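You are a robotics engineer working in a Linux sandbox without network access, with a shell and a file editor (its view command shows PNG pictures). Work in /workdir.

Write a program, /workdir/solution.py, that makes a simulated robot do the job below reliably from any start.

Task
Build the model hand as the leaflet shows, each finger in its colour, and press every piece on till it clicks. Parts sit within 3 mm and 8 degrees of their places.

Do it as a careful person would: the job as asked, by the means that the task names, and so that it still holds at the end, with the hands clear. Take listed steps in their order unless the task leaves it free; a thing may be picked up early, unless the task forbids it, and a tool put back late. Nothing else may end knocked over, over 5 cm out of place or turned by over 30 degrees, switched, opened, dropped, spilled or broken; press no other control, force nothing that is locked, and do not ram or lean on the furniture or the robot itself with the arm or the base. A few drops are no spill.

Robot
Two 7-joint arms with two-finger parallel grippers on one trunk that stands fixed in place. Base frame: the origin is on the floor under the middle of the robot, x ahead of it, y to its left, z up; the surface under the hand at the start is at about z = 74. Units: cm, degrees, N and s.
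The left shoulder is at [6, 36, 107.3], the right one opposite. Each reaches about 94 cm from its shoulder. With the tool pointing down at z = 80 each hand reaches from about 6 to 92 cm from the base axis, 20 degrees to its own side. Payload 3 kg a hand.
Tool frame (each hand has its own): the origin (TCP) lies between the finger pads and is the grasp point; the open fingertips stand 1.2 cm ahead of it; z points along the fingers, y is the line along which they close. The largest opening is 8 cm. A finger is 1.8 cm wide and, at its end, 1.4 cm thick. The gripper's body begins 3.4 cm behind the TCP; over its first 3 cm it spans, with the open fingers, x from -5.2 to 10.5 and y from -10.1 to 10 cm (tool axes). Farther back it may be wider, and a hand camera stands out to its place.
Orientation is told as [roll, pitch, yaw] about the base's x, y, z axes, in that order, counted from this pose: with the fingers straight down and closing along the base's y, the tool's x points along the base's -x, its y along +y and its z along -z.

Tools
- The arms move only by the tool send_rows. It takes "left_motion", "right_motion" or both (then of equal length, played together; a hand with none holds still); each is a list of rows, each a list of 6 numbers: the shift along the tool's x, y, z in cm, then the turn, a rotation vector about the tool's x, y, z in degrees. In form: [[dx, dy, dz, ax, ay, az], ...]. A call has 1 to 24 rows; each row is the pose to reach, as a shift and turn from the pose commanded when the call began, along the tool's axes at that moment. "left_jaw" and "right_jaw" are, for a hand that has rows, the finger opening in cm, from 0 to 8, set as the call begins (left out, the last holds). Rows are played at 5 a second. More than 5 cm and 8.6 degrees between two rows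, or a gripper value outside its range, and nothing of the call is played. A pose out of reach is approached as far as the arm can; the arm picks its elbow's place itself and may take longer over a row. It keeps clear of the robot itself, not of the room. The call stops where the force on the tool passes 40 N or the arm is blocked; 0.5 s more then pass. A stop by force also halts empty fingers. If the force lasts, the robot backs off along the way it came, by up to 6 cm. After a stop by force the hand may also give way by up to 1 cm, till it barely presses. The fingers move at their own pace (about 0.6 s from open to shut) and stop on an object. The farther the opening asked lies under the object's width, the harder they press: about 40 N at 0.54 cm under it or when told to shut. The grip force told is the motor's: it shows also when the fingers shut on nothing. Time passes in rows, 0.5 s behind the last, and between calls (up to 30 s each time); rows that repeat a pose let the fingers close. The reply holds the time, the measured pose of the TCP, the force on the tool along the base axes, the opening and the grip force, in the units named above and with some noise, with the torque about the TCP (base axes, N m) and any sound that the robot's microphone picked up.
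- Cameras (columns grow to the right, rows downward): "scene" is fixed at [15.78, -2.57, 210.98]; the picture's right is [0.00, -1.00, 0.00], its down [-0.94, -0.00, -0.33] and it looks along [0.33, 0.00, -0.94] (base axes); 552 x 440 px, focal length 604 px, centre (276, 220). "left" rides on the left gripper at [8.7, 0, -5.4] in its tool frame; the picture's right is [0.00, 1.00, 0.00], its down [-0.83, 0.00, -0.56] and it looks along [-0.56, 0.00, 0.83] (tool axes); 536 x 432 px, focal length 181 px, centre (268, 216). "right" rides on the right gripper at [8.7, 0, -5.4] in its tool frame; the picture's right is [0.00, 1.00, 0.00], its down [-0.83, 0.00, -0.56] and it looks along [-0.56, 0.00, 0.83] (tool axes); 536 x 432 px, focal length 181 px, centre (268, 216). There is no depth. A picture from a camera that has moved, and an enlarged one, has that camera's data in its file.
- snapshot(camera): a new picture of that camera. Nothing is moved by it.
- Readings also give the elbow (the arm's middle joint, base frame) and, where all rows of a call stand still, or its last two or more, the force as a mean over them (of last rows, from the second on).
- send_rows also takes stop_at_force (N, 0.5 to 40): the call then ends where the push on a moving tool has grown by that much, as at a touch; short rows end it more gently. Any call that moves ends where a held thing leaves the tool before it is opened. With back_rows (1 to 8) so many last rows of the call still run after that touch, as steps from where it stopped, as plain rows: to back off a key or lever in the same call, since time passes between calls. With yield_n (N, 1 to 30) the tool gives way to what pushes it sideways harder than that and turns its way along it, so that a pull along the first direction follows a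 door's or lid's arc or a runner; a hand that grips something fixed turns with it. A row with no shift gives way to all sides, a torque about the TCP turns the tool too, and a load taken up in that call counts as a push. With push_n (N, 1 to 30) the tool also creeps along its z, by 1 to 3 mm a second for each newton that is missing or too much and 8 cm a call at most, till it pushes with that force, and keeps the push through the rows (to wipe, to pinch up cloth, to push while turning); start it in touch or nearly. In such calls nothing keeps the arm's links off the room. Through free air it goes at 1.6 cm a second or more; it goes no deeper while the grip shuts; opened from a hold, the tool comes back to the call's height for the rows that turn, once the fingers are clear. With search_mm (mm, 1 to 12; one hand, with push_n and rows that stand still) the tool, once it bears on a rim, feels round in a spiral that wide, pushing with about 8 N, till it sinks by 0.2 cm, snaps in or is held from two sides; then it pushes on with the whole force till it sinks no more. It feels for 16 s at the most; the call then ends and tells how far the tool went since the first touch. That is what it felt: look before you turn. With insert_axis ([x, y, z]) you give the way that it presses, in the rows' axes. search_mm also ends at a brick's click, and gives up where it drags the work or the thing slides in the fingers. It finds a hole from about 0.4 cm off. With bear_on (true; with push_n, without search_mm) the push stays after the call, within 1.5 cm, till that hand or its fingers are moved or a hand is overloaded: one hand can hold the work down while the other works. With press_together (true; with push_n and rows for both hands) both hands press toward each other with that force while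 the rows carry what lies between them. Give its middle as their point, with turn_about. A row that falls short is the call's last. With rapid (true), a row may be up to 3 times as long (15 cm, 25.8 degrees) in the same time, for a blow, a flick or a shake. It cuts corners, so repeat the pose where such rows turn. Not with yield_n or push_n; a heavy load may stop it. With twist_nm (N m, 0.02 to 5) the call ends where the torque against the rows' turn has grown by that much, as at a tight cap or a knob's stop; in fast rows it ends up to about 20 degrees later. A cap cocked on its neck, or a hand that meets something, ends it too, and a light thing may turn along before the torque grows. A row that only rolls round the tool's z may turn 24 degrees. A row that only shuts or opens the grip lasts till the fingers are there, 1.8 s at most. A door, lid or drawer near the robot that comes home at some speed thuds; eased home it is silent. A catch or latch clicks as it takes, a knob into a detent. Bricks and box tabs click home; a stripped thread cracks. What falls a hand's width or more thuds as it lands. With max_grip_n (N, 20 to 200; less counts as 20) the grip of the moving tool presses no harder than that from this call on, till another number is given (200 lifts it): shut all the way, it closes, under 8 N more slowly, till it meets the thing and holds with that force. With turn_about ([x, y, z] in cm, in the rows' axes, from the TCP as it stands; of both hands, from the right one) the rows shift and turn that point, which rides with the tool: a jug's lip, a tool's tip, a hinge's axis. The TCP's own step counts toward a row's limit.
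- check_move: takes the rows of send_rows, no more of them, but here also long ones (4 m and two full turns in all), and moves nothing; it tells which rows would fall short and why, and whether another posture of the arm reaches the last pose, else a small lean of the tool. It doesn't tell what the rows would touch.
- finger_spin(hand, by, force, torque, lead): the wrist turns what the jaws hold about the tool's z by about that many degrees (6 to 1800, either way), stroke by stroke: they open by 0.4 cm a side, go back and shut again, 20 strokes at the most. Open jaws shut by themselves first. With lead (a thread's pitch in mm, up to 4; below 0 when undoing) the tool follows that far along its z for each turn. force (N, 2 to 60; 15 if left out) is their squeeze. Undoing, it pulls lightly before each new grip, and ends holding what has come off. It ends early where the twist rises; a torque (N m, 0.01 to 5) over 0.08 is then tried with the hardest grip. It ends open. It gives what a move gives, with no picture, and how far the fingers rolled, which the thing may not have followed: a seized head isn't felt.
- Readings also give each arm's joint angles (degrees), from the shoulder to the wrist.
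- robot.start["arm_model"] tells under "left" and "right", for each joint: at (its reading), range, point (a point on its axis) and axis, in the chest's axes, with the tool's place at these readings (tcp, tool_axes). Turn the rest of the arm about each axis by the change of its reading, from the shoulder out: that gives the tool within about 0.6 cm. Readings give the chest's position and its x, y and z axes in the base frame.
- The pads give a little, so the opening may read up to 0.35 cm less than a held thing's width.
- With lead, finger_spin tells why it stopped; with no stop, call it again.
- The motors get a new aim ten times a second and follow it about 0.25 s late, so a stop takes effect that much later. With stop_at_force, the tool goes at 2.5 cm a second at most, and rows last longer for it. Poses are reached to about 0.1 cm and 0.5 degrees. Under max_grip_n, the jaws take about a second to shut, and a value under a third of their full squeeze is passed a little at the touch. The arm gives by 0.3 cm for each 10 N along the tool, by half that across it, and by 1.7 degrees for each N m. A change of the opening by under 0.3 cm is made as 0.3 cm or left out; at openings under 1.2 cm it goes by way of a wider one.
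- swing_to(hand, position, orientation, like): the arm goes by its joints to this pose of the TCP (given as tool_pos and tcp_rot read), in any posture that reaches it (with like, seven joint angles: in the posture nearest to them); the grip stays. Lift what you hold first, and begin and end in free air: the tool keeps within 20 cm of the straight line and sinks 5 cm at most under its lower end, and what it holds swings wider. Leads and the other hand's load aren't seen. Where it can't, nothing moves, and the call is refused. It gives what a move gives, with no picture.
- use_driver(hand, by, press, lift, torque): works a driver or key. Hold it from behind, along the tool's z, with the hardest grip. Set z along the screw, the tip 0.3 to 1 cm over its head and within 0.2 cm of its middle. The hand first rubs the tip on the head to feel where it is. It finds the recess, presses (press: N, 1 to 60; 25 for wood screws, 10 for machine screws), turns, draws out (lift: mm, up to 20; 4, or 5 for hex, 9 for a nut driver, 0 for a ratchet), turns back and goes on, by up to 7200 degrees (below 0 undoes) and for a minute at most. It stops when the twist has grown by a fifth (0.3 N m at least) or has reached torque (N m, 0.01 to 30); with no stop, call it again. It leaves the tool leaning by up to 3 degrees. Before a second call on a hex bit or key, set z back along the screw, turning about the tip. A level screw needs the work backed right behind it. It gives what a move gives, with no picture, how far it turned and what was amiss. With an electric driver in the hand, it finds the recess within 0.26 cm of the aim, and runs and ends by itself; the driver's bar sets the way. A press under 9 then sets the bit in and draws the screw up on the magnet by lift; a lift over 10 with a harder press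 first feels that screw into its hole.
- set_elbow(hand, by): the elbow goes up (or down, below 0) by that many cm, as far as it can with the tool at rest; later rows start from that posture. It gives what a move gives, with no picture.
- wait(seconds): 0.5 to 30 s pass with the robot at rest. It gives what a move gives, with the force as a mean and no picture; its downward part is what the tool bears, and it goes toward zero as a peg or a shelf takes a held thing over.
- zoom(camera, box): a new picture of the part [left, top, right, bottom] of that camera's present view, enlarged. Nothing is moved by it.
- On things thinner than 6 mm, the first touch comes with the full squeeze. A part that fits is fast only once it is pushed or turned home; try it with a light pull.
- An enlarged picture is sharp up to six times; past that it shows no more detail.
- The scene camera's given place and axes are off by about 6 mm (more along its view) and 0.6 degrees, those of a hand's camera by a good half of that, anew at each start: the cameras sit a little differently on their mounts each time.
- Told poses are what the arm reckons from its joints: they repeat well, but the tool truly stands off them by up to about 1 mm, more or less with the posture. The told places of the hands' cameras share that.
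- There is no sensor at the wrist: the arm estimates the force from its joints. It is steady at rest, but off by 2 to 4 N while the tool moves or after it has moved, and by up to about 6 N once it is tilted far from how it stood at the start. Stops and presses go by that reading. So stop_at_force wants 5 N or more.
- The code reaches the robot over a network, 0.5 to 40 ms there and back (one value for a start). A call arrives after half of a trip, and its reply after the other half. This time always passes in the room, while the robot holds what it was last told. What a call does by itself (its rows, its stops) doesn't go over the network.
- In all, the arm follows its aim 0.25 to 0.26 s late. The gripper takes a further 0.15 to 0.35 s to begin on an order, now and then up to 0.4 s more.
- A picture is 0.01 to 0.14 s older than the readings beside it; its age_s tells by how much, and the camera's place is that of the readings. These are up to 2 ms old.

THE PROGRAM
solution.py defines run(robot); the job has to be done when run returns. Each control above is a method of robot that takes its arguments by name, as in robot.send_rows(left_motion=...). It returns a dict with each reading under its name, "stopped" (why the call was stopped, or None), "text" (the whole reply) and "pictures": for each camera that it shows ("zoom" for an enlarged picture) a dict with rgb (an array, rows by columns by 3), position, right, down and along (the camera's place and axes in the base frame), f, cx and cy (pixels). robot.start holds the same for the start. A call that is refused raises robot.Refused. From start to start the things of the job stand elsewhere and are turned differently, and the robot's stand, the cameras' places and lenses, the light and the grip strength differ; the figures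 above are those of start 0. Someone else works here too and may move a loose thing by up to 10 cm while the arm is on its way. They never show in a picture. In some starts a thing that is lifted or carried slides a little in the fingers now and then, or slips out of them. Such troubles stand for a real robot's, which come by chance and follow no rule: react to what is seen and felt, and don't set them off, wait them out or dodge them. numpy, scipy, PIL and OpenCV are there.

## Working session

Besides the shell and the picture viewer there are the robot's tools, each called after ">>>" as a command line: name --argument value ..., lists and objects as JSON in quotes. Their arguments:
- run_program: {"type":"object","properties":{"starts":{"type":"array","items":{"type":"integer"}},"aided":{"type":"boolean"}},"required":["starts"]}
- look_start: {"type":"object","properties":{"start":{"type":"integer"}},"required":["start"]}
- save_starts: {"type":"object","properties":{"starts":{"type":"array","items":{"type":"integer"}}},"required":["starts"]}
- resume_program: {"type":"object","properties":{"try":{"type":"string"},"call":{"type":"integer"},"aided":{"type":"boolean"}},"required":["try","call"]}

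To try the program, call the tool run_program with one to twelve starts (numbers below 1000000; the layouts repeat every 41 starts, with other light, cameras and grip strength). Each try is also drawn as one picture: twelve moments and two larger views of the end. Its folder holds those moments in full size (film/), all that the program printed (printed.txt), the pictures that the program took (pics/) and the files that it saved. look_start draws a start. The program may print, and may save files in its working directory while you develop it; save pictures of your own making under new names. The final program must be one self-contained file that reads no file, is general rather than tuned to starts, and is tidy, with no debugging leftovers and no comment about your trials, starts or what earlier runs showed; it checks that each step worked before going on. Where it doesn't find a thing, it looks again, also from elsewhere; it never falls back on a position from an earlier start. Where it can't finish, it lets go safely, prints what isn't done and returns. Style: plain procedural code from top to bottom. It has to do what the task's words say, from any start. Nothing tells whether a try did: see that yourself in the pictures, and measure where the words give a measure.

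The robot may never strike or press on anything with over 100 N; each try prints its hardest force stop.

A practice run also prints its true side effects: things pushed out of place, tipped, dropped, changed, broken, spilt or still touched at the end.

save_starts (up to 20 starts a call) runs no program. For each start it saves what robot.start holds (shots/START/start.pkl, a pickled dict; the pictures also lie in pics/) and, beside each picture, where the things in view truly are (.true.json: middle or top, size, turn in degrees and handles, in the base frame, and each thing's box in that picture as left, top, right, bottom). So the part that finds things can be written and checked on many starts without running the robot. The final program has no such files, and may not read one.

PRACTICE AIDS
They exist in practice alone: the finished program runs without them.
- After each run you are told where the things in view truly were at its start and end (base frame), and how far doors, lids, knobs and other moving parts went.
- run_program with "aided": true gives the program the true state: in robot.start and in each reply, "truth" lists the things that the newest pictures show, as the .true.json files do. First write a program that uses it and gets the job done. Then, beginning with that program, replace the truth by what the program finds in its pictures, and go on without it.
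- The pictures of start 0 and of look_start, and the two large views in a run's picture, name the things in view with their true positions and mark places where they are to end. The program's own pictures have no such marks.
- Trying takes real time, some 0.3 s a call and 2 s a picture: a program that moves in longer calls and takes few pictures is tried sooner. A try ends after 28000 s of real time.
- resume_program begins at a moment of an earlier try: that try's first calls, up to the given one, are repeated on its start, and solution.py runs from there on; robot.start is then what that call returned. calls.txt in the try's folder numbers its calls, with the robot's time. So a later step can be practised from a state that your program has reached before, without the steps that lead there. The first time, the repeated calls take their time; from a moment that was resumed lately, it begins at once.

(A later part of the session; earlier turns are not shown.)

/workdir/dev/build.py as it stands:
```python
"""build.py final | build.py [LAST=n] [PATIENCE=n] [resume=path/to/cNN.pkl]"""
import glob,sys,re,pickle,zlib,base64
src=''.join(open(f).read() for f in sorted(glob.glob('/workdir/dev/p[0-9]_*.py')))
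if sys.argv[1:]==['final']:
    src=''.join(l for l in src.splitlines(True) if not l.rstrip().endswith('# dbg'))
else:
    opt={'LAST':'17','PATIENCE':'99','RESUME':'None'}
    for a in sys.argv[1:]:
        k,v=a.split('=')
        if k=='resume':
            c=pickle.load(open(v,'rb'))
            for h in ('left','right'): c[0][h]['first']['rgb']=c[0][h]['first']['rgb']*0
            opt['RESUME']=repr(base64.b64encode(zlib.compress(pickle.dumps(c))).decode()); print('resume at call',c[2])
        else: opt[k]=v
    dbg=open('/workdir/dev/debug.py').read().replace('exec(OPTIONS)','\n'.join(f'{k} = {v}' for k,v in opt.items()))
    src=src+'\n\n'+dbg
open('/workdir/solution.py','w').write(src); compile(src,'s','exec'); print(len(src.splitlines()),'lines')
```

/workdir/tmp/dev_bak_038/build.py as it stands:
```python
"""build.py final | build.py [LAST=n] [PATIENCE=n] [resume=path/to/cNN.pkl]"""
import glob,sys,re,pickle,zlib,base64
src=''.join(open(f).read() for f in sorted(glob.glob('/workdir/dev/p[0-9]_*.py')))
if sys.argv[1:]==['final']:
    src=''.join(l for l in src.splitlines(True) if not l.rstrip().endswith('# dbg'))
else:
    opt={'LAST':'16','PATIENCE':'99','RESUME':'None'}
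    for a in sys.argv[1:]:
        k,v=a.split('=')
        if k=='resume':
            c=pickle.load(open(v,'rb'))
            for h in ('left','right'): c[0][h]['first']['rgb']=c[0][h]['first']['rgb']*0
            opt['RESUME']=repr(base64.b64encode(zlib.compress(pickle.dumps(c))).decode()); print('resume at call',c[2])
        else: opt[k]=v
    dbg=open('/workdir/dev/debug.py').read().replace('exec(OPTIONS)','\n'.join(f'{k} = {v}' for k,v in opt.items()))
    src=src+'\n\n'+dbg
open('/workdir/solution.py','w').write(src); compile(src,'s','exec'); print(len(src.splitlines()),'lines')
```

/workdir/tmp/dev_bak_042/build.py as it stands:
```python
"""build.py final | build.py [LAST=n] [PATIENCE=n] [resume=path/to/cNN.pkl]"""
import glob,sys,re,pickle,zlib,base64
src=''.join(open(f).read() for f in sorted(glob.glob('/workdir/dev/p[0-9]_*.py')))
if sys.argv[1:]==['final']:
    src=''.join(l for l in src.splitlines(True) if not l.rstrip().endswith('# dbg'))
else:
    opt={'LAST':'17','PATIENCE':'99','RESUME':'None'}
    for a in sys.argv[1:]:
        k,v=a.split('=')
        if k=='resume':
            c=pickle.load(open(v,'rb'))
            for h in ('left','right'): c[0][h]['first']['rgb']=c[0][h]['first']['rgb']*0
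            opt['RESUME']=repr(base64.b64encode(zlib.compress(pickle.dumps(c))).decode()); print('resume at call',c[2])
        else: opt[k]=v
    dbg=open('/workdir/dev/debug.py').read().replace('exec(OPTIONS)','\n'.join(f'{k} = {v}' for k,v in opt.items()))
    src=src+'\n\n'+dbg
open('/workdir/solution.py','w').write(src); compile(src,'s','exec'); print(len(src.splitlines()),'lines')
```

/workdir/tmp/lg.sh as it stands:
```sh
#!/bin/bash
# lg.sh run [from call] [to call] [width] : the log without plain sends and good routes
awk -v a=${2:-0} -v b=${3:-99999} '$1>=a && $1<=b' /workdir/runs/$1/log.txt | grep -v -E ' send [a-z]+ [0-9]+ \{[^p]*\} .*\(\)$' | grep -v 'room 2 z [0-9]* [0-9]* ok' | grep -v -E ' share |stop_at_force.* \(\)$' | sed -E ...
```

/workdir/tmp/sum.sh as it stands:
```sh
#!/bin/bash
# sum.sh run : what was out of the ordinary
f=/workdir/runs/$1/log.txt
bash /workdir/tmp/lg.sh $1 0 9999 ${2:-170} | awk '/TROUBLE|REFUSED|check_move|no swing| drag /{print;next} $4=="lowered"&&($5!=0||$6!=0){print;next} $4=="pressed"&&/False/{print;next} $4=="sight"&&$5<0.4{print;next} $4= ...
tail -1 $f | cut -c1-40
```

View /workdir/runs/043_start436/film.png

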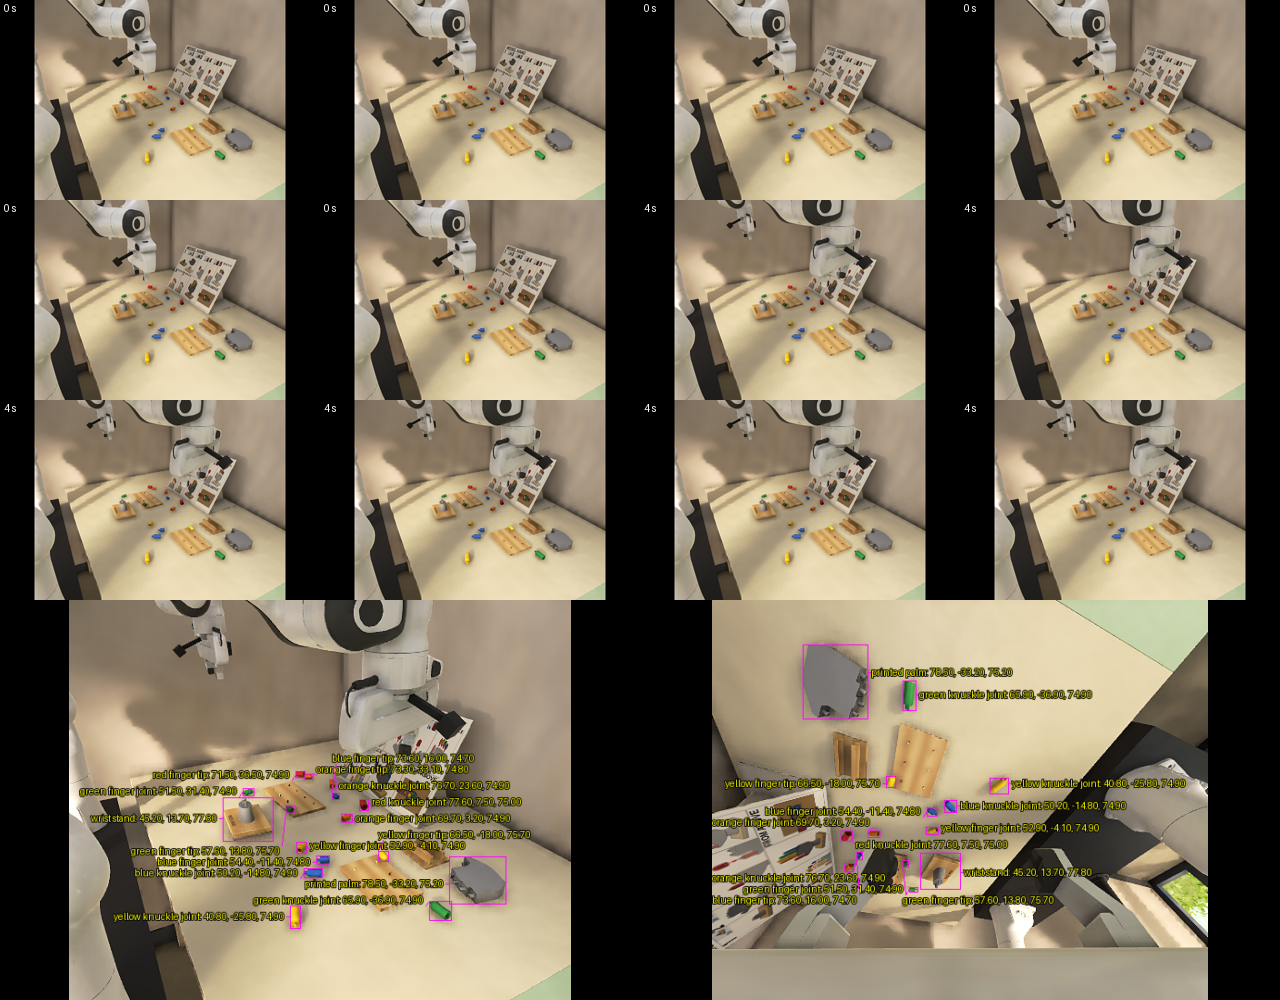

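View /workdir/runs/043_start439/film.png

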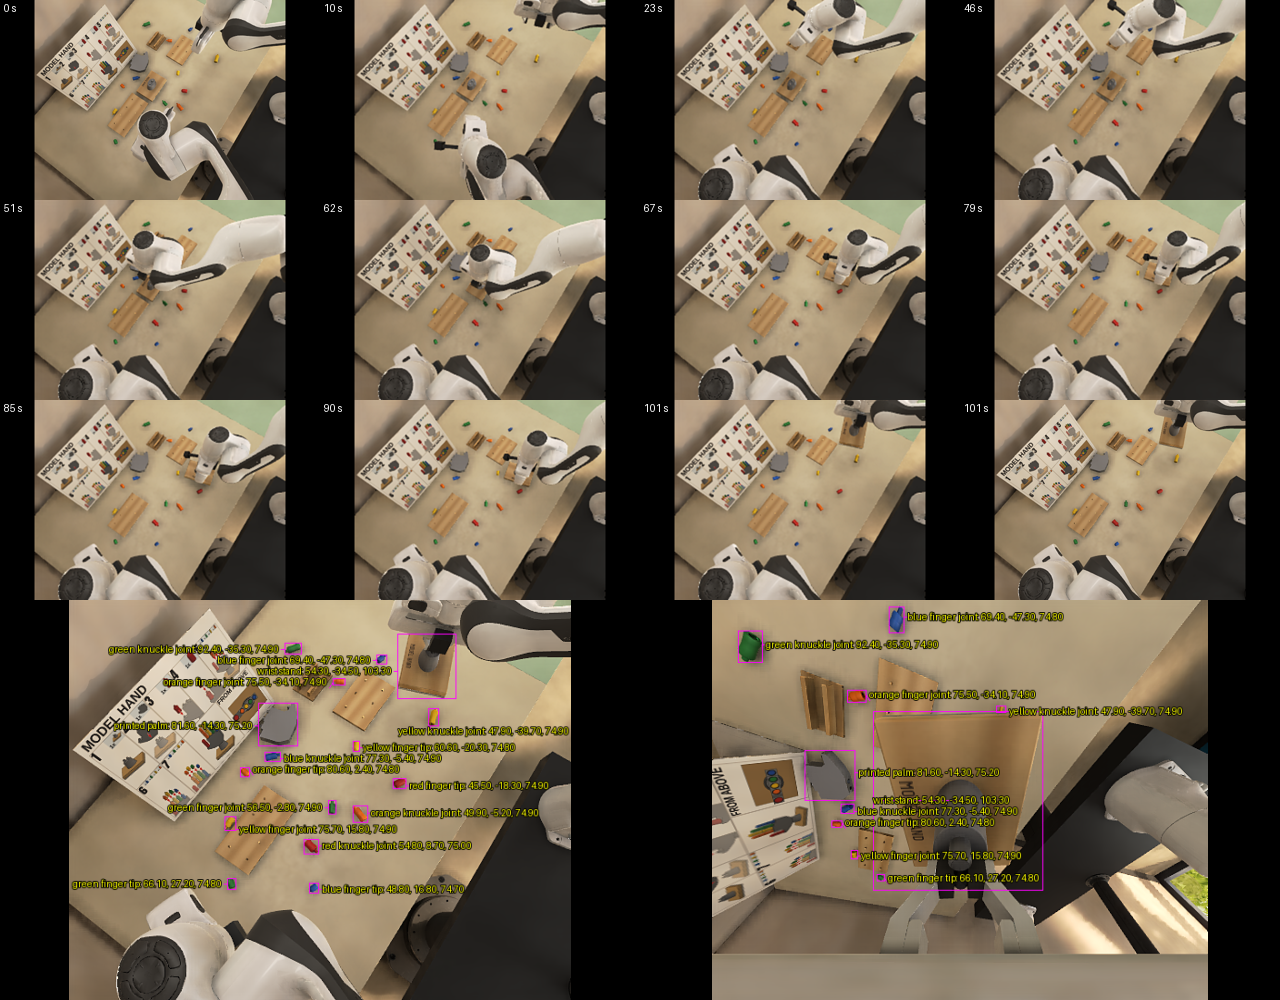

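View /workdir/runs/043_start448/film.png

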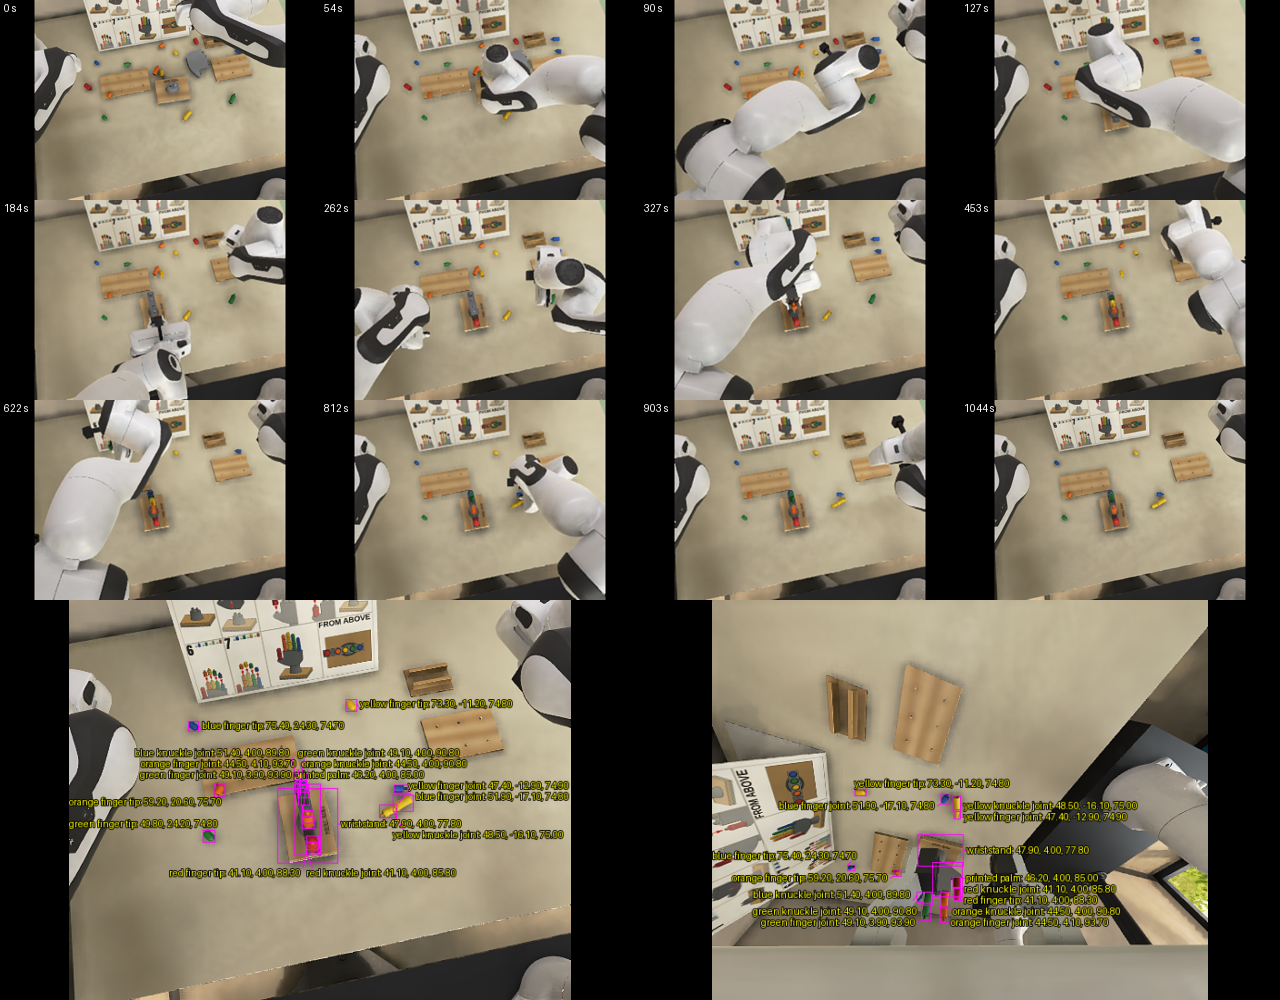

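View /workdir/runs/043_start431/film.png

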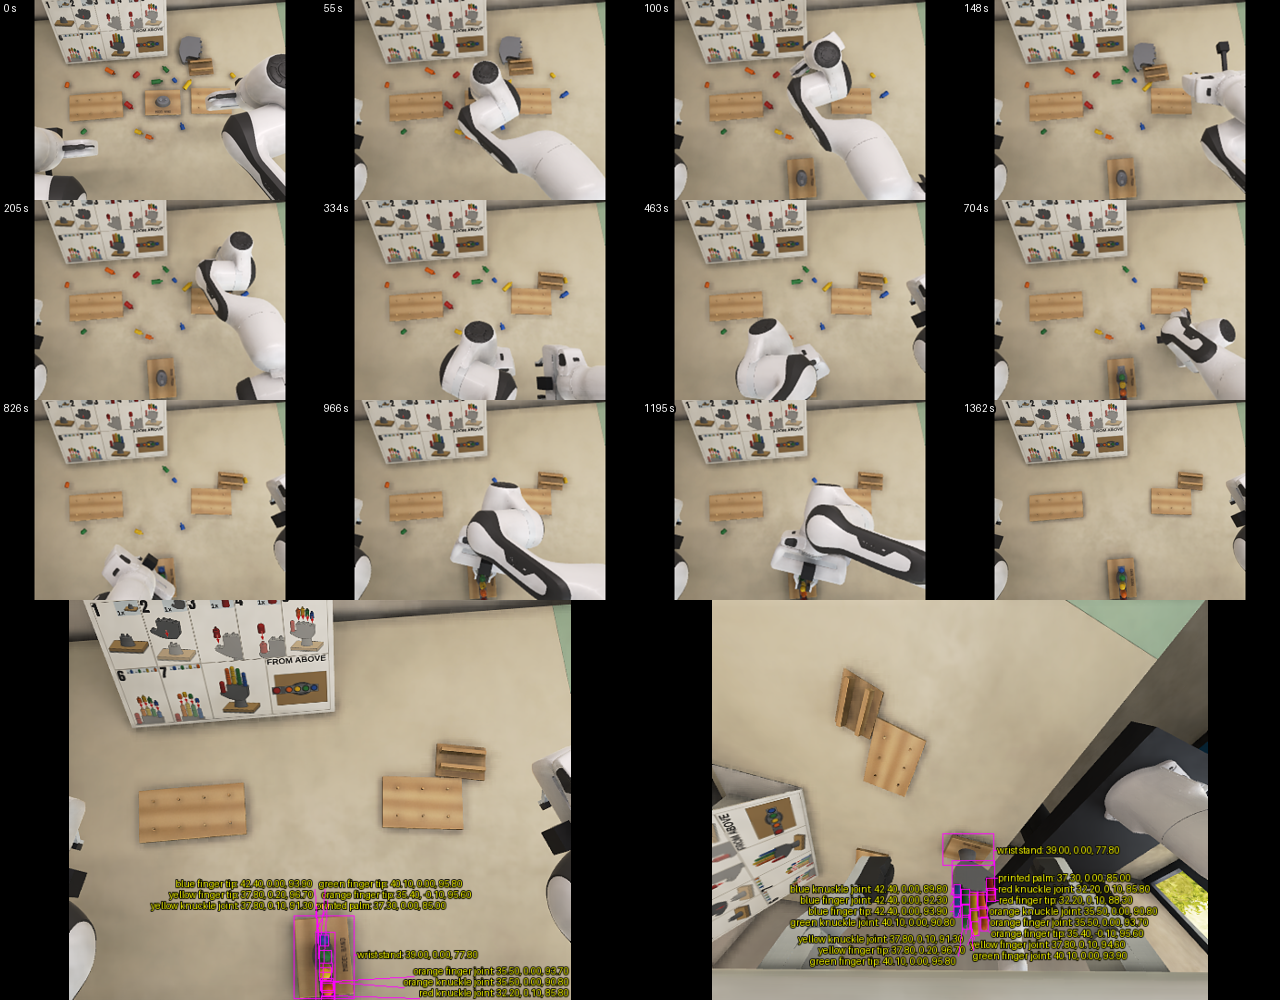

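```bash
cd /workdir; python dev/build.py
```

```text
2008 lines
```

>>> run_program --starts '[431,436,439,448]' --aided true

```text
start 431: the program ran to its end; ended at 1302 s after 985 calls; force stops 0; side effects: model palm rest was pushed out of place; picture: runs/044_start431/film.png
truly, at the start (base frame, cm): wrist stand middle [67.5, -2.9, 77.8], turned -93.0 degrees; printed palm middle [88.3, -16.4, 75.6], turned -19.0 degrees; red knuckle joint middle [67.4, 10.4, 75.0], turned -44.0 degrees; red finger tip middle [80.0, 6.9, 74.9], turned -139.0 degrees; orange knuckle joint middle [82.4, 17.1, 74.9], turned -35.0 degrees; orange finger joint middle [54.4, 3.3, 74.9], turned -24.0 degrees; orange finger tip middle [78.3, 34.9, 74.8], turned 77.0 degrees; yellow knuckle joint middle [74.4, -13.7, 75.0], turned 46.0 degrees; yellow finger joint middle [56.7, 7.2, 74.9], turned -28.0 degrees; yellow finger tip middle [76.6, -32.5, 74.8], turned 123.0 degrees; green knuckle joint middle [76.5, -1.5, 74.9], turned 2.0 degrees; green finger joint middle [81.7, -5.2, 74.9], turned 129.0 degrees; green finger tip middle [58.8, 28.7, 74.8], turned -141.0 degrees; blue knuckle joint middle [67.9, -35.6, 74.9], turned -151.0 degrees; blue finger joint middle [57.7, -9.6, 74.8], turned 104.0 degrees; blue finger tip middle [76.4, -8.7, 74.7], turned -55.0 degrees
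truly, at the end (base frame, cm): wrist stand middle [38.9, 0.0, 77.8], turned 0.0 degrees; printed palm middle [37.2, 0.0, 85.0], turned 0.0 degrees; red knuckle joint middle [32.1, 0.0, 85.8], turned 69.0 degrees; red finger tip middle [32.1, 0.0, 88.3], turned 74.0 degrees; orange knuckle joint middle [35.4, 0.0, 90.8], turned -69.0 degrees; orange finger joint middle [35.4, 0.0, 93.7], turned 114.0 degrees; orange finger tip middle [35.4, 0.0, 95.6], turned 146.0 degrees; yellow knuckle joint middle [37.8, 0.0, 91.3], turned 139.0 degrees; yellow finger joint middle [37.8, 0.0, 94.6], turned -71.0 degrees; yellow finger tip middle [37.8, 0.0, 96.7], turned 108.0 degrees; green knuckle joint middle [40.1, 0.0, 90.8], turned -104.0 degrees; green finger joint middle [40.1, 0.0, 93.9], turned -109.0 degrees; green finger tip middle [40.1, 0.0, 95.8], turned -74.0 degrees; blue knuckle joint middle [42.4, 0.0, 89.8], turned -99.0 degrees; blue finger joint middle [42.4, 0.0, 92.3], turned -106.0 degrees; blue finger tip middle [42.4, 0.0, 93.9], turned -99.0 degrees
palm: the fingers met something on the way down
palm: the fingers met something on the way down
yellow tip: it slipped out of the fingers
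The model hand is built.

start 436: the program ran to its end; ended at 4 s after 2 calls; force stops 0; side effects: none; picture: runs/044_start436/film.png
truly, at the start (base frame, cm): wrist stand middle [45.2, 13.7, 77.8], turned -96.0 degrees; printed palm middle [78.5, -33.2, 75.2], turned -107.0 degrees; red knuckle joint middle [77.6, 7.5, 75.0], turned 158.0 degrees; red finger tip middle [71.5, 36.5, 74.9], turned -131.0 degrees; orange knuckle joint middle [76.7, 23.6, 74.9], turned -28.0 degrees; orange finger joint middle [69.7, 3.2, 74.9], turned 106.0 degrees; orange finger tip middle [73.3, 33.1, 74.8], turned 54.0 degrees; yellow knuckle joint middle [40.8, -25.8, 74.9], turned -25.0 degrees; yellow finger joint middle [52.9, -4.1, 74.9], turned 134.0 degrees; yellow finger tip middle [66.5, -18.0, 75.7], turned -12.0 degrees; green knuckle joint middle [65.9, -36.9, 74.9], turned -176.0 degrees; green finger joint middle [51.5, 31.4, 74.9], turned -74.0 degrees; green finger tip middle [57.6, 13.8, 75.7], turned -164.0 degrees; blue knuckle joint middle [50.2, -14.8, 74.9], turned -122.0 degrees; blue finger joint middle [54.4, -11.4, 74.8], turned -114.0 degrees; blue finger tip middle [73.6, 16.0, 74.7], turned 19.0 degrees
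truly, at the end (base frame, cm): wrist stand middle [45.2, 13.7, 77.8], turned -96.0 degrees; printed palm middle [78.5, -33.2, 75.2], turned -107.0 degrees; red knuckle joint middle [77.6, 7.5, 75.0], turned 158.0 degrees; red finger tip middle [71.5, 36.5, 74.9], turned -131.0 degrees; orange knuckle joint middle [76.7, 23.6, 74.9], turned -28.0 degrees; orange finger joint middle [69.7, 3.2, 74.9], turned 106.0 degrees; orange finger tip middle [73.3, 33.1, 74.8], turned 54.0 degrees; yellow knuckle joint middle [40.8, -25.8, 74.9], turned -25.0 degrees; yellow finger joint middle [52.9, -4.1, 74.9], turned 134.0 degrees; yellow finger tip middle [66.5, -18.0, 75.7], turned -12.0 degrees; green knuckle joint middle [65.9, -36.9, 74.9], turned -176.0 degrees; green finger joint middle [51.5, 31.4, 74.9], turned -74.0 degrees; green finger tip middle [57.6, 13.8, 75.7], turned -164.0 degrees; blue knuckle joint middle [50.2, -14.8, 74.9], turned -122.0 degrees; blue finger joint middle [54.4, -11.4, 74.8], turned -114.0 degrees; blue finger tip middle [73.6, 16.0, 74.7], turned 19.0 degrees
stand: no way there for the left hand
stand: no way there for the left hand
stand: no way there for the left hand
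stand: no way there for the left hand
stand: no way there for the left hand
stand: no way there for the left hand
stand: no way there for the left hand
left hand: no way there for the left hand
Not done: stand, palm, red knuckle, red tip, orange knuckle, yellow knuckle, green knuckle, blue knuckle, orange middle, yellow middle, green middle, blue middle, orange tip, yellow tip, green tip, blue tip, last check

start 439: the program ran to its end; ended at 1009 s after 732 calls; force stops 0; side effects: none; picture: runs/044_start439/film.png
truly, at the start (base frame, cm): wrist stand middle [67.9, -6.3, 77.8], turned 91.0 degrees; printed palm middle [81.6, -14.3, 75.2], turned 102.0 degrees; red knuckle joint middle [54.8, 8.7, 75.0], turned -101.0 degrees; red finger tip middle [52.4, -13.8, 74.9], turned 116.0 degrees; orange knuckle joint middle [49.9, -5.2, 74.9], turned 71.0 degrees; orange finger joint middle [75.5, -34.1, 74.9], turned 120.0 degrees; orange finger tip middle [80.6, 2.4, 74.8], turned -103.0 degrees; yellow knuckle joint middle [47.9, -39.7, 74.9], turned 16.0 degrees; yellow finger joint middle [75.7, 15.8, 74.9], turned -176.0 degrees; yellow finger tip middle [60.6, -20.3, 74.8], turned -154.0 degrees; green knuckle joint middle [92.4, -35.3, 74.9], turned 149.0 degrees; green finger joint middle [57.3, -2.6, 74.9], turned 73.0 degrees; green finger tip middle [66.1, 27.2, 74.8], turned 58.0 degrees; blue knuckle joint middle [77.3, -5.4, 74.9], turned -41.0 degrees; blue finger joint middle [69.4, -47.3, 74.8], turned -18.0 degrees; blue finger tip middle [48.8, 16.8, 74.7], turned 161.0 degrees
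truly, at the end (base frame, cm): wrist stand middle [39.1, 4.0, 77.8], turned 0.0 degrees; printed palm middle [37.4, 4.0, 85.0], turned 0.0 degrees; red knuckle joint middle [32.3, 4.0, 85.8], turned 108.0 degrees; red finger tip middle [32.3, 4.0, 88.3], turned 36.0 degrees; orange knuckle joint middle [35.6, 4.0, 90.8], turned -115.0 degrees; orange finger joint middle [35.6, 4.0, 93.7], turned 76.0 degrees; orange finger tip middle [35.6, 4.0, 95.6], turned 130.0 degrees; yellow knuckle joint middle [37.9, 4.0, 91.3], turned -106.0 degrees; yellow finger joint middle [37.9, 4.0, 94.6], turned -40.0 degrees; yellow finger tip middle [37.9, 4.0, 96.7], turned -106.0 degrees; green knuckle joint middle [40.2, 4.0, 90.8], turned -43.0 degrees; green finger joint middle [40.2, 4.0, 93.9], turned -115.0 degrees; green finger tip middle [40.2, 4.0, 95.8], turned -79.0 degrees; blue knuckle joint middle [42.5, 4.0, 89.8], turned -101.0 degrees; blue finger joint middle [42.5, 4.0, 92.3], turned -100.0 degrees; blue finger tip middle [42.5, 4.0, 93.9], turned -85.0 degrees
green middle: it is not where it was seen
The model hand is built.

start 448: the program ran to its end; ended at 1545 s after 1131 calls; force stops 0; side effects: none; picture: runs/044_start448/film.png
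truly, at the start (base frame, cm): wrist stand middle [56.1, -5.8, 77.8], turned 87.0 degrees; printed palm middle [65.7, -19.8, 75.2], turned 3.0 degrees; red knuckle joint middle [64.5, 29.1, 75.0], turned -50.0 degrees; red finger tip middle [76.9, -21.5, 74.9], turned -74.0 degrees; orange knuckle joint middle [66.6, -0.9, 74.9], turned -122.0 degrees; orange finger joint middle [77.9, -5.4, 74.9], turned -153.0 degrees; orange finger tip middle [59.2, 20.6, 75.7], turned 54.0 degrees; yellow knuckle joint middle [43.8, -9.1, 74.9], turned -141.0 degrees; yellow finger joint middle [64.1, -3.0, 74.9], turned -90.0 degrees; yellow finger tip middle [73.3, -11.2, 74.8], turned -68.0 degrees; green knuckle joint middle [47.3, -29.9, 74.9], turned 50.0 degrees; green finger joint middle [72.1, 10.9, 74.9], turned 3.0 degrees; green finger tip middle [49.8, 24.2, 74.8], turned -54.0 degrees; blue knuckle joint middle [74.7, -39.2, 74.9], turned 174.0 degrees; blue finger joint middle [68.6, -38.7, 74.8], turned 162.0 degrees; blue finger tip middle [75.4, 24.3, 74.7], turned -49.0 degrees
truly, at the end (base frame, cm): wrist stand middle [48.0, 4.0, 77.8], turned -1.0 degrees; printed palm middle [46.3, 4.0, 85.0], turned 0.0 degrees; red knuckle joint middle [41.2, 4.0, 85.8], turned 89.0 degrees; red finger tip middle [41.2, 4.0, 88.3], turned 53.0 degrees; orange knuckle joint middle [44.5, 4.0, 90.8], turned 117.0 degrees; orange finger joint middle [44.5, 4.0, 93.7], turned 125.0 degrees; orange finger tip middle [44.5, 3.9, 95.6], turned -90.0 degrees; yellow knuckle joint middle [46.5, -12.5, 75.0], turned 6.0 degrees; yellow finger joint middle [46.2, -9.1, 75.0], turned 2.0 degrees; yellow finger tip middle [51.9, -16.9, 74.8], turned 2.0 degrees; green knuckle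 joint middle [49.2, 3.9, 90.8], turned -92.0 degrees; green finger joint middle [49.2, 3.9, 93.9], turned -93.0 degrees; green finger tip middle [49.8, 24.2, 74.8], turned -54.0 degrees; blue knuckle joint middle [51.5, 3.9, 89.8], turned -95.0 degrees; blue finger joint middle [51.5, 3.9, 92.3], turned -92.0 degrees; blue finger tip middle [75.4, 24.3, 74.7], turned -49.0 degrees
blue knuckle: it is not where it was seen
yellow tip: it doesn't click home
yellow tip: it doesn't click home
yellow tip: it doesn't click home
yellow tip: it doesn't click home
yellow tip: it doesn't click home
yellow tip: it doesn't click home
yellow tip: it doesn't click home
Not done: yellow tip, green tip, blue tip, last check
```

```bash
cd /workdir; cat runs/044_start436/log.txt | cut -c1-260 | head -20; echo; bash tmp/sum.sh 044_start448 220 | head -30; grep -n "STEP" runs/044_start448/log.txt | cut -c1-50
```

```text
0 t0 r0 route right roll 110 room 2 z 101 2 ok
2 t4 r3 send right 16 {} [ 53.96 -34.02 106.98] off [0.05 0.14] 8.00 [  22  -12  -19  131   -4   60 -104] ()
2 t4 r4 route left roll -180 room 0 z None 9 [  24  -18   -6  151  -24   24 -142]
2 t4 r4 route left roll 180 room 0 z None 1 [-25 -33  26 128  15  67 111]
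2 t4 r4 no swing left -0.30 None
2 t4 r5 route left roll -180 room 0 z None 9 [  24  -18   -6  151  -24   24 -142]
2 t4 r5 route left roll 180 room 0 z None 1 [-25 -33  26 128  15  67 111]
2 t4 r5 no swing left -0.30 None
2 t4 r5 TROUBLE stand no way there for the left hand
2 t4 r5 travel:1294 < survey:1389 < do_step:1879
2 t4 r5 route left roll -180 room 0 z None 3 [  24  -22  -16  149  -13   39 -163]
2 t4 r6 route left roll 180 room 0 z None 1 [-27 -29  22 122  12  76 116]
2 t4 r6 no swing left -0.30 None
2 t4 r6 route left roll -180 room 0 z None 3 [  24  -22  -16  149  -13   39 -163]
2 t4 r6 route left roll 180 room 0 z None 1 [-27 -29  22 122  12  76 116]
2 t4 r7 no swing left -0.30 None
2 t4 r7 TROUBLE stand no way there for the left hand
2 t4 r7 travel:1294 < survey:1389 < do_step:1879
2 t4 r7 route left roll -180 room 0 z None 10 [  28  -13    2  143  -16   34 -137]
2 t4 r7 route left roll 180 room 0 z None 1 [-23 -32  30 123  15  73 115]

87 t137 r193 lowered 0 1 [0.02 0.15 1.19]
89 t142 r199 lowered 0 -1 [-0.08 -0.03 0.04]
114 t180 r245 sight 0.34 [-0. 0.1 -0.09] [-0. 0.02 -0.01] ((stand [48.02 4.09 77.71] 0 0 err [0.12 0.09 -0.09] 0.00 0))
315 t473 r598 inspected (blue knuckle) 0.00 False ()
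315 t473 r598 TROUBLE (blue knuckle) it is not where it was seen
456 t647 r846 sight 0.19 [0.01 -0.05 -0.08] [-0. 0.02 0. ] ((stand [47.95 3.96 77.72] 0 0 err [-0.05 -0.04 -0.08] -1.00 0))
511 t718 r951 plan (blue middle) 333.16 (right (177 0) 4.43)
612 t855 r1113 sight 0.15 [-0. 0.06 -0.02] [0. 0.08 -0. ] ((stand [48.17 4.05 77.78] 0 0 err [0.17 0.05 -0.02] -1.00 0))
616 t858 r1118 sight 0.31 [-0. -0.02 -0.04] [-0.01 0. -0.01] ((stand [48.17 3.98 77.76] 0 0 err [0.17 -0.02 -0.04] -1.00 0))
647 t901 r1186 sight 0.20 [-0. -0.17 -0.03] [0. -0.04 -0.02] ((stand [48.17 3.83 77.77] 0 0 err [0.17 -0.17 -0.03] -1.00 0))
652 t906 r1195 sight 0.39 [-0.18 0.03 0.08] [0. -0. 0.01] ((stand [47.99 4.03 77.88] 0 0 err [-0.01 0.03 0.08] -1.00 0))
654 t910 r1199 pressed (yellow tip) (180 66) [0.04 -0.01 -0.52] False
659 t912 r1205 sight 0.19 [0. -0.12 0.02] [-0. -0.01 0.01] ((stand [48. 3.86 77.82] 0 0 err [0. -0.14 0.02] -1.00 0))
665 t918 r1214 pressed (yellow tip) (180 66) [-0.04 0.03 -0.56] False
666 t919 r1216 TROUBLE (yellow tip) it doesn't click home
725 t1004 r1335 sight 0.32 [-0.01 -0.38 -0.18] [0. -0.03 -0.03] ((stand [47.93 3.82 77.62] -1 0 err [-0.07 -0.18 -0.18] -1.00 0))
729 t1008 r1341 sight 0.29 [0.06 0.02 0.01] [0.01 -0. 0.01] ((stand [47.99 3.84 77.81] -1 0 err [-0.01 -0.16 0.01] -1.00 0))
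731 t1012 r1346 pressed (yellow tip) (179 56) [-0.01 0.05 -0.48] False
736 t1014 r1351 sight 0.27 [0. 0.01 -0.12] [-0. -0.01 0. ] ((stand [48. 3.84 77.69] -1 0 err [-0. -0.16 -0.11] -1.00 0))
740 t1017 r1354 sight 0.29 [0.02 0.01 0.02] [-0. -0. 0.01] ((stand [48.02 3.85 77.82] -1 0 err [0.02 -0.15 0.02] -1.00 0))
742 t1020 r1359 pressed (yellow tip) (179 57) [0.02 -0.04 -0.65] False
743 t1021 r1360 TROUBLE (yellow tip) it doesn't click home
799 t1103 r1470 sight 0.33 [-0.01 -0.36 -0.07] [-0. -0.02 0. ] ((stand [47.99 3.84 77.73] -1 0 err [-0.01 -0.16 -0.07] -1.00 0))
803 t1107 r1477 sight 0.32 [0.03 0.02 0.04] [0.02 -0. 0.01] ((stand [48.01 3.86 77.84] -1 0 err [0.01 -0.14 0.04] -1.00 0))
805 t1111 r1483 pressed (yellow tip) (179 56) [0.02 0.08 -0.46] False
810 t1114 r1489 sight 0.29 [0. 0. -0.07] [-0. -0.03 0.01] ((stand [48.02 3.85 77.73] -1 0 err [0.02 -0.15 -0.07] -1.00 0))
814 t1116 r1494 sight 0.29 [-0.01 0.02 0.04] [0.01 -0. 0.02] ((stand [48.01 3.86 77.84] -1 0 err [0.01 -0.14 0.04] -1.00 0))
816 t1120 r1500 pressed (yellow tip) (179 57) [0.03 0.07 -0.56] False
817 t1120 r1502 TROUBLE (yellow tip) it doesn't click home
877 t1204 r1641 sight 0.31 [-0.15 0.01 0. ] [-0.01 0. -0.01] ((stand [48.02 3.89 77.8 ] -1 0 err [0.02 -0.11 0. ] -1.00 0))
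49:45 t68 r112 STEP 16
107:92 t147 r207 STEP 15
155:127 t202 r277 STEP 14
205:166 t261 r348 STEP 13
284:227 t345 r455 STEP 12
335:266 t407 r534 STEP 11
384:304 t460 r586 STEP 10
464:372 t544 r697 STEP 9
538:430 t621 r815 STEP 8
583:466 t660 r873 STEP 7
628:502 t706 r937 STEP 6
715:568 t800 r1047 STEP 5
783:623 t869 r1150 STEP 4
```

```bash
cd /workdir; awk '$1>=404 && $1<=470' runs/044_start448/log.txt | sed -E 's/ +/ /g; s/\[ /[/g' | grep -v "room 2 z" | cut -c1-260; grep -n -i -E "thud|heard|sound" runs/044_start448/log.txt | grep -v -i snap | cut -c1-250 | head
```

```text
404 t591 r759 send right 1 {right_jaw:8.00} [48.04 -17.55 84.65] off [0.01 0.1 ] 7.96 [48 11 -24 145 56 28 -119] ()
407 t592 r762 send right 3 {} [53.01 -17.23 81.53] off [0.1 0.28] 7.96 [46 23 -25 134 60 33 -123] ()
408 t592 r763 share (0.97)
408 t592 r763 share ()
408 t592 r763 inspected (orange middle) 1.00 [0.36 35.41] ((om [51.98 -17.09 74.87] 2 90 err [0.08 -0.09 -0.03] 3.00 89))
408 t592 r763 plan (orange middle) 43.84 (right (92 20) 3.20)
409 t595 r765 send right 1 {right_jaw:3.20} [52.99 -17.24 81.54] off [0.02 0.1 ] 3.23 [46 23 -25 134 60 33 -123] ()
411 t596 r766 send right 2 {} [51.94 -17.08 80.57] off [0.09 0.2 ] 3.23 [46 23 -24 135 63 31 -125] ()
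412 t596 r767 send right 2 {} [51.97 -16.97 78.12] off [0.05 0.32] 3.23 [44 27 -21 133 68 30 -129] ()
413 t598 r768 send right 1 {stop_at_force:12} [51.95 -16.99 75.54] off [0.05 0.53] 3.23 [44 32 -20 131 73 31 -134] ()
414 t599 r769 send right 1 {right_jaw:0.00} [51.95 -16.97 75.54] off [0.02 0.4 ] 1.68 [44 32 -20 131 73 30 -134] ()
414 t599 r769 picked (orange middle) 0.05 1.68 1.80
415 t600 r771 send right 2 {} [52. -16.93 78.54] off [0.06 0.53] 1.68 [45 27 -22 134 67 31 -129] ()
415 t600 r771 seat (orange middle) 49.54 (180 -70)
417 t602 r774 send right 5 {} [51.97 -16.95 91.05] off [0.04 0.1 ] 1.68 [50 6 -30 139 40 36 -106] ()
418 t607 r781 send right 23 {} [43.81 3.99 98.84] off [0.08 0.17] 1.68 [86 5 -28 139 -102 54 -38] ()
419 t607 r782 sight 0.54 [0.01 0.05 -0.06] [-0. -0. -0.01] ((stand [47.9 4.02 77.74] 0 0 err [-0.1 0.02 -0.06] -1.00 0))
421 t609 r785 send left 7 {} [46.93 20.99 97.66] off [0.07 0.11] 7.96 [11 -10 1 147 39 48 -114] ()
422 t610 r788 send right 2 {} [43.85 3.92 95.73] off [0.11 0.2 ] 1.68 [86 10 -27 138 -103 53 -33] ()
423 t610 r790 sight 0.62 [0.05 0.01 0.03] [0. -0. -0.] ((stand [47.95 4.03 77.83] 0 0 err [-0.05 0.03 0.03] -1.00 0))
423 t610 r790 grip (orange middle) 0.65 1 [-0.15 -0. -0.15] [0. 0.75 0.01] ((om [44.31 3.92 95.77] -81 1 err [0.01 0.02 -0.03] 125.00 1))
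424 t612 r793 send right 4 {} [43.98 4.08 94.97] off [0.09 0.29] 1.68 [85 11 -27 137 -102 52 -33] ()
425 t614 r798 send right 9 {stop_at_force:12} [44.04 4.03 93.89] off [0.77 0.17] 1.68 [85 13 -26 137 -103 52 -31] (stopped in row 8 (right hand): the force on the tool changed by as much as was asked; the commanded pose now lies on the row's line, as far along
425 t614 r798 lowered 0 0 [0.01 0. 0.22]
426 t616 r804 send right 8 {push_n:22 insert_axis:(-0.94 -0.00 0.35)} [44.02 4.12 93.61] off [0.29 0.8 ] 1.68 [85 13 -26 137 -103 52 -30] (heard: snap)
426 t616 r804 pressed (orange middle) (180 -69) [-0.01 0.09 -0.06] True
427 t617 r807 send right 2 {} [44.02 4.12 93.61] off [0.09 0.1 ] 1.68 [85 13 -26 137 -103 52 -30] ()
428 t618 r810 send right 2 {} [44.03 4.04 93.61] off [0.01 0.17] 1.68 [85 13 -26 137 -104 52 -30] ()
429 t620 r814 send right 1 {right_jaw:2.98} [44.02 4.04 93.55] off [0.06 0.04] 2.96 [85 13 -26 137 -104 52 -30] ()
430 t621 r815 send right 3 {} [44.12 3.94 97.73] off [0.83 0.67] 2.96 [84 6 -26 138 -102 53 -37] ()
430 t621 r815 STEP 8
430 t621 r815 plan (yellow middle) 28.62 (right (180 -24) 3.20)
432 t623 r817 send left 7 {} [53.97 34.03 106.99] off [0.05 0.33] 7.96 [2 -11 0 132 0 60 -108] ()
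434 t624 r818 send right 2 {} [44.08 3.91 99.64] off [0.07 0.04] 2.96 [84 4 -26 138 -101 54 -40] ()
435 t626 r820 send right 8 {} [64.38 -6.8 99.54] off [0.1 0.32] 2.96 [46 15 -19 118 -14 27 -140] ()
436 t628 r822 send right 5 {} [64.29 -6.81 84.58] off [0.03 0.3 ] 2.96 [45 33 -19 119 -14 9 -136] ()
437 t629 r823 send right 1 {right_jaw:8.00} [64.29 -6.81 84.59] off [0.01 0.1 ] 7.98 [45 33 -19 119 -14 9 -136] ()
440 t630 r825 send right 3 {} [64.29 -6.91 89.07] off [0.11 0. ] 7.98 [47 27 -20 120 -13 14 -138] ()
441 t632 r826 send right 3 {} [64.37 -1.73 89.13] off [0.11 0.26] 7.98 [50 30 -19 114 -13 18 -134] ()
442 t633 r827 send right 3 {} [64.3 -1.82 81.59] off [0.03 0.31] 7.98 [48 40 -18 112 -11 11 -133] ()
443 t633 r828 share (0.99)
443 t633 r828 share ()
443 t633 r828 inspected (yellow middle) 1.00 [0.21 6.48] ((ym [64.25 -2.98 74.87] 270 90 err [0.15 0.02 -0.03] -90.00 89))
443 t633 r828 plan (yellow middle) 27.11 (right (180 -24) 3.20)
444 t635 r830 send right 1 {right_jaw:3.20} [64.31 -1.83 81.62] off [0.03 0. ] 3.15 [48 40 -18 112 -11 11 -133] ()
446 t636 r831 send right 3 {} [64.32 -1.86 88.17] off [0.07 0. ] 3.15 [48 31 -18 114 -13 17 -134] ()
447 t637 r832 send right 2 {} [64.17 -2.9 88.08] off [0.09 0.26] 3.15 [48 30 -19 116 -14 16 -134] ()
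448 t638 r834 send right 4 {} [64.1 -3.05 78.1 ] off [0.11 0.31] 3.15 [47 43 -18 112 -12 7 -132] ()
449 t639 r834 send right 2 {} [64.22 -2.97 78.1 ] off [0.04 0.22] 3.15 [48 44 -19 112 -12 6 -132] ()
450 t641 r836 send right 1 {stop_at_force:12} [64.17 -2.96 75.6 ] off [0.02 0.26] 3.15 [48 47 -19 110 -12 4 -131] ()
451 t642 r837 send right 1 {right_jaw:0.00} [64.18 -2.97 75.6 ] off [0.01 0.51] 1.68 [47 47 -18 110 -12 5 -131] ()
451 t642 r837 picked (yellow middle) 0.02 1.68 1.80
452 t643 r839 send right 2 {} [64.15 -3. 78.62] off [0.05 0. ] 1.68 [47 43 -18 112 -13 7 -131] ()
452 t643 r839 seat (yellow middle) 36.95 (174 66)
454 t644 r841 send right 3 {} [64.14 -3.02 86.17] off [0.05 0.49] 1.68 [49 33 -20 115 -12 14 -134] ()
455 t647 r846 send right 14 {} [47.5 3.92 99.75] off [0.07 0.24] 1.68 [24 44 9 74 34 116 -141] ()
456 t647 r846 sight 0.19 [0.01 -0.05 -0.08] [-0. 0.02 0. ] ((stand [47.95 3.96 77.72] 0 0 err [-0.05 -0.04 -0.08] -1.00 0))
458 t650 r850 send left 8 {} [46.27 21.14 98.43] off [0.12 0.28] 7.96 [13 -14 1 151 41 44 -105] ()
459 t651 r852 send right 2 {} [47.52 3.9 96.8 ] off [0.04 0.23] 1.68 [24 46 9 75 33 114 -142] ()
460 t651 r853 sight 0.76 [-0.01 0. 0.04] [0.01 -0. -0.01] ((stand [47.93 4.01 77.84] 0 0 err [-0.07 0.01 0.04] -1.00 0))
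460 t651 r853 grip (yellow middle) 0.83 1 [-0.03 0. 0.13] [0. -0.32 0. ] ((ym [46.67 4. 96.71] 95 0 err [-0.03 -0. -0.09] -98.00 1))
461 t652 r856 send right 4 {} [47.64 3.97 95.91] off [0.05 0.24] 1.68 [24 46 9 74 32 113 -142] ()
462 t654 r860 send right 9 {stop_at_force:12} [47.63 3.92 95.03] off [0.93 0.18] 1.68 [24 47 9 75 32 112 -143] (stopped in row 8 (right hand): the force on the tool changed by as much as was asked; the commanded pose now lies on the row's line, as far along as
462 t654 r860 lowered 0 0 [0. 0. 0.38]
463 t656 r866 send right 8 {push_n:22 insert_axis:(0.91 0.00 0.41)} [47.64 3.98 94.6 ] off [0.43 0.36] 1.68 [24 48 9 75 32 112 -143] (heard: snap)
463 t656 r866 pressed (yellow middle) (174 66) [0.01 0.06 -0.05] True
464 t657 r869 send right 2 {} [47.64 3.97 94.6 ] off [0.05 0. ] 1.68 [24 48 9 75 32 112 -143] ()
465 t659 r872 send right 1 {right_jaw:2.98} [47.64 3.96 94.61] off [0.01 0.12] 2.96 [24 47 10 75 32 112 -143] ()
466 t660 r873 send right 3 {} [47.55 3.86 98.69] off [0.93 0.1 ] 2.96 [23 44 10 75 33 114 -141] ()
466 t660 r873 STEP 7
466 t660 r873 plan (green middle) 86.22 (left (-87 -24) 3.20)
468 t662 r874 send right 2 {} [47.54 3.88 101.18] off [0.02 0. ] 2.96 [22 42 11 74 33 116 -139] ()
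469 t666 r878 send right 19 {} [53.98 -33.97 107.14] off [0.15 0.22] 2.96 [10 -12 -8 132 -2 60 -106] ()
674:538 t759 r990 send left 14 {} [ 46.01 -13.94  92.19] off [0.1  0.34] 2.98 [ 35  38  28  88 -34  79 -30] (heard: pop, thud, thud)
```

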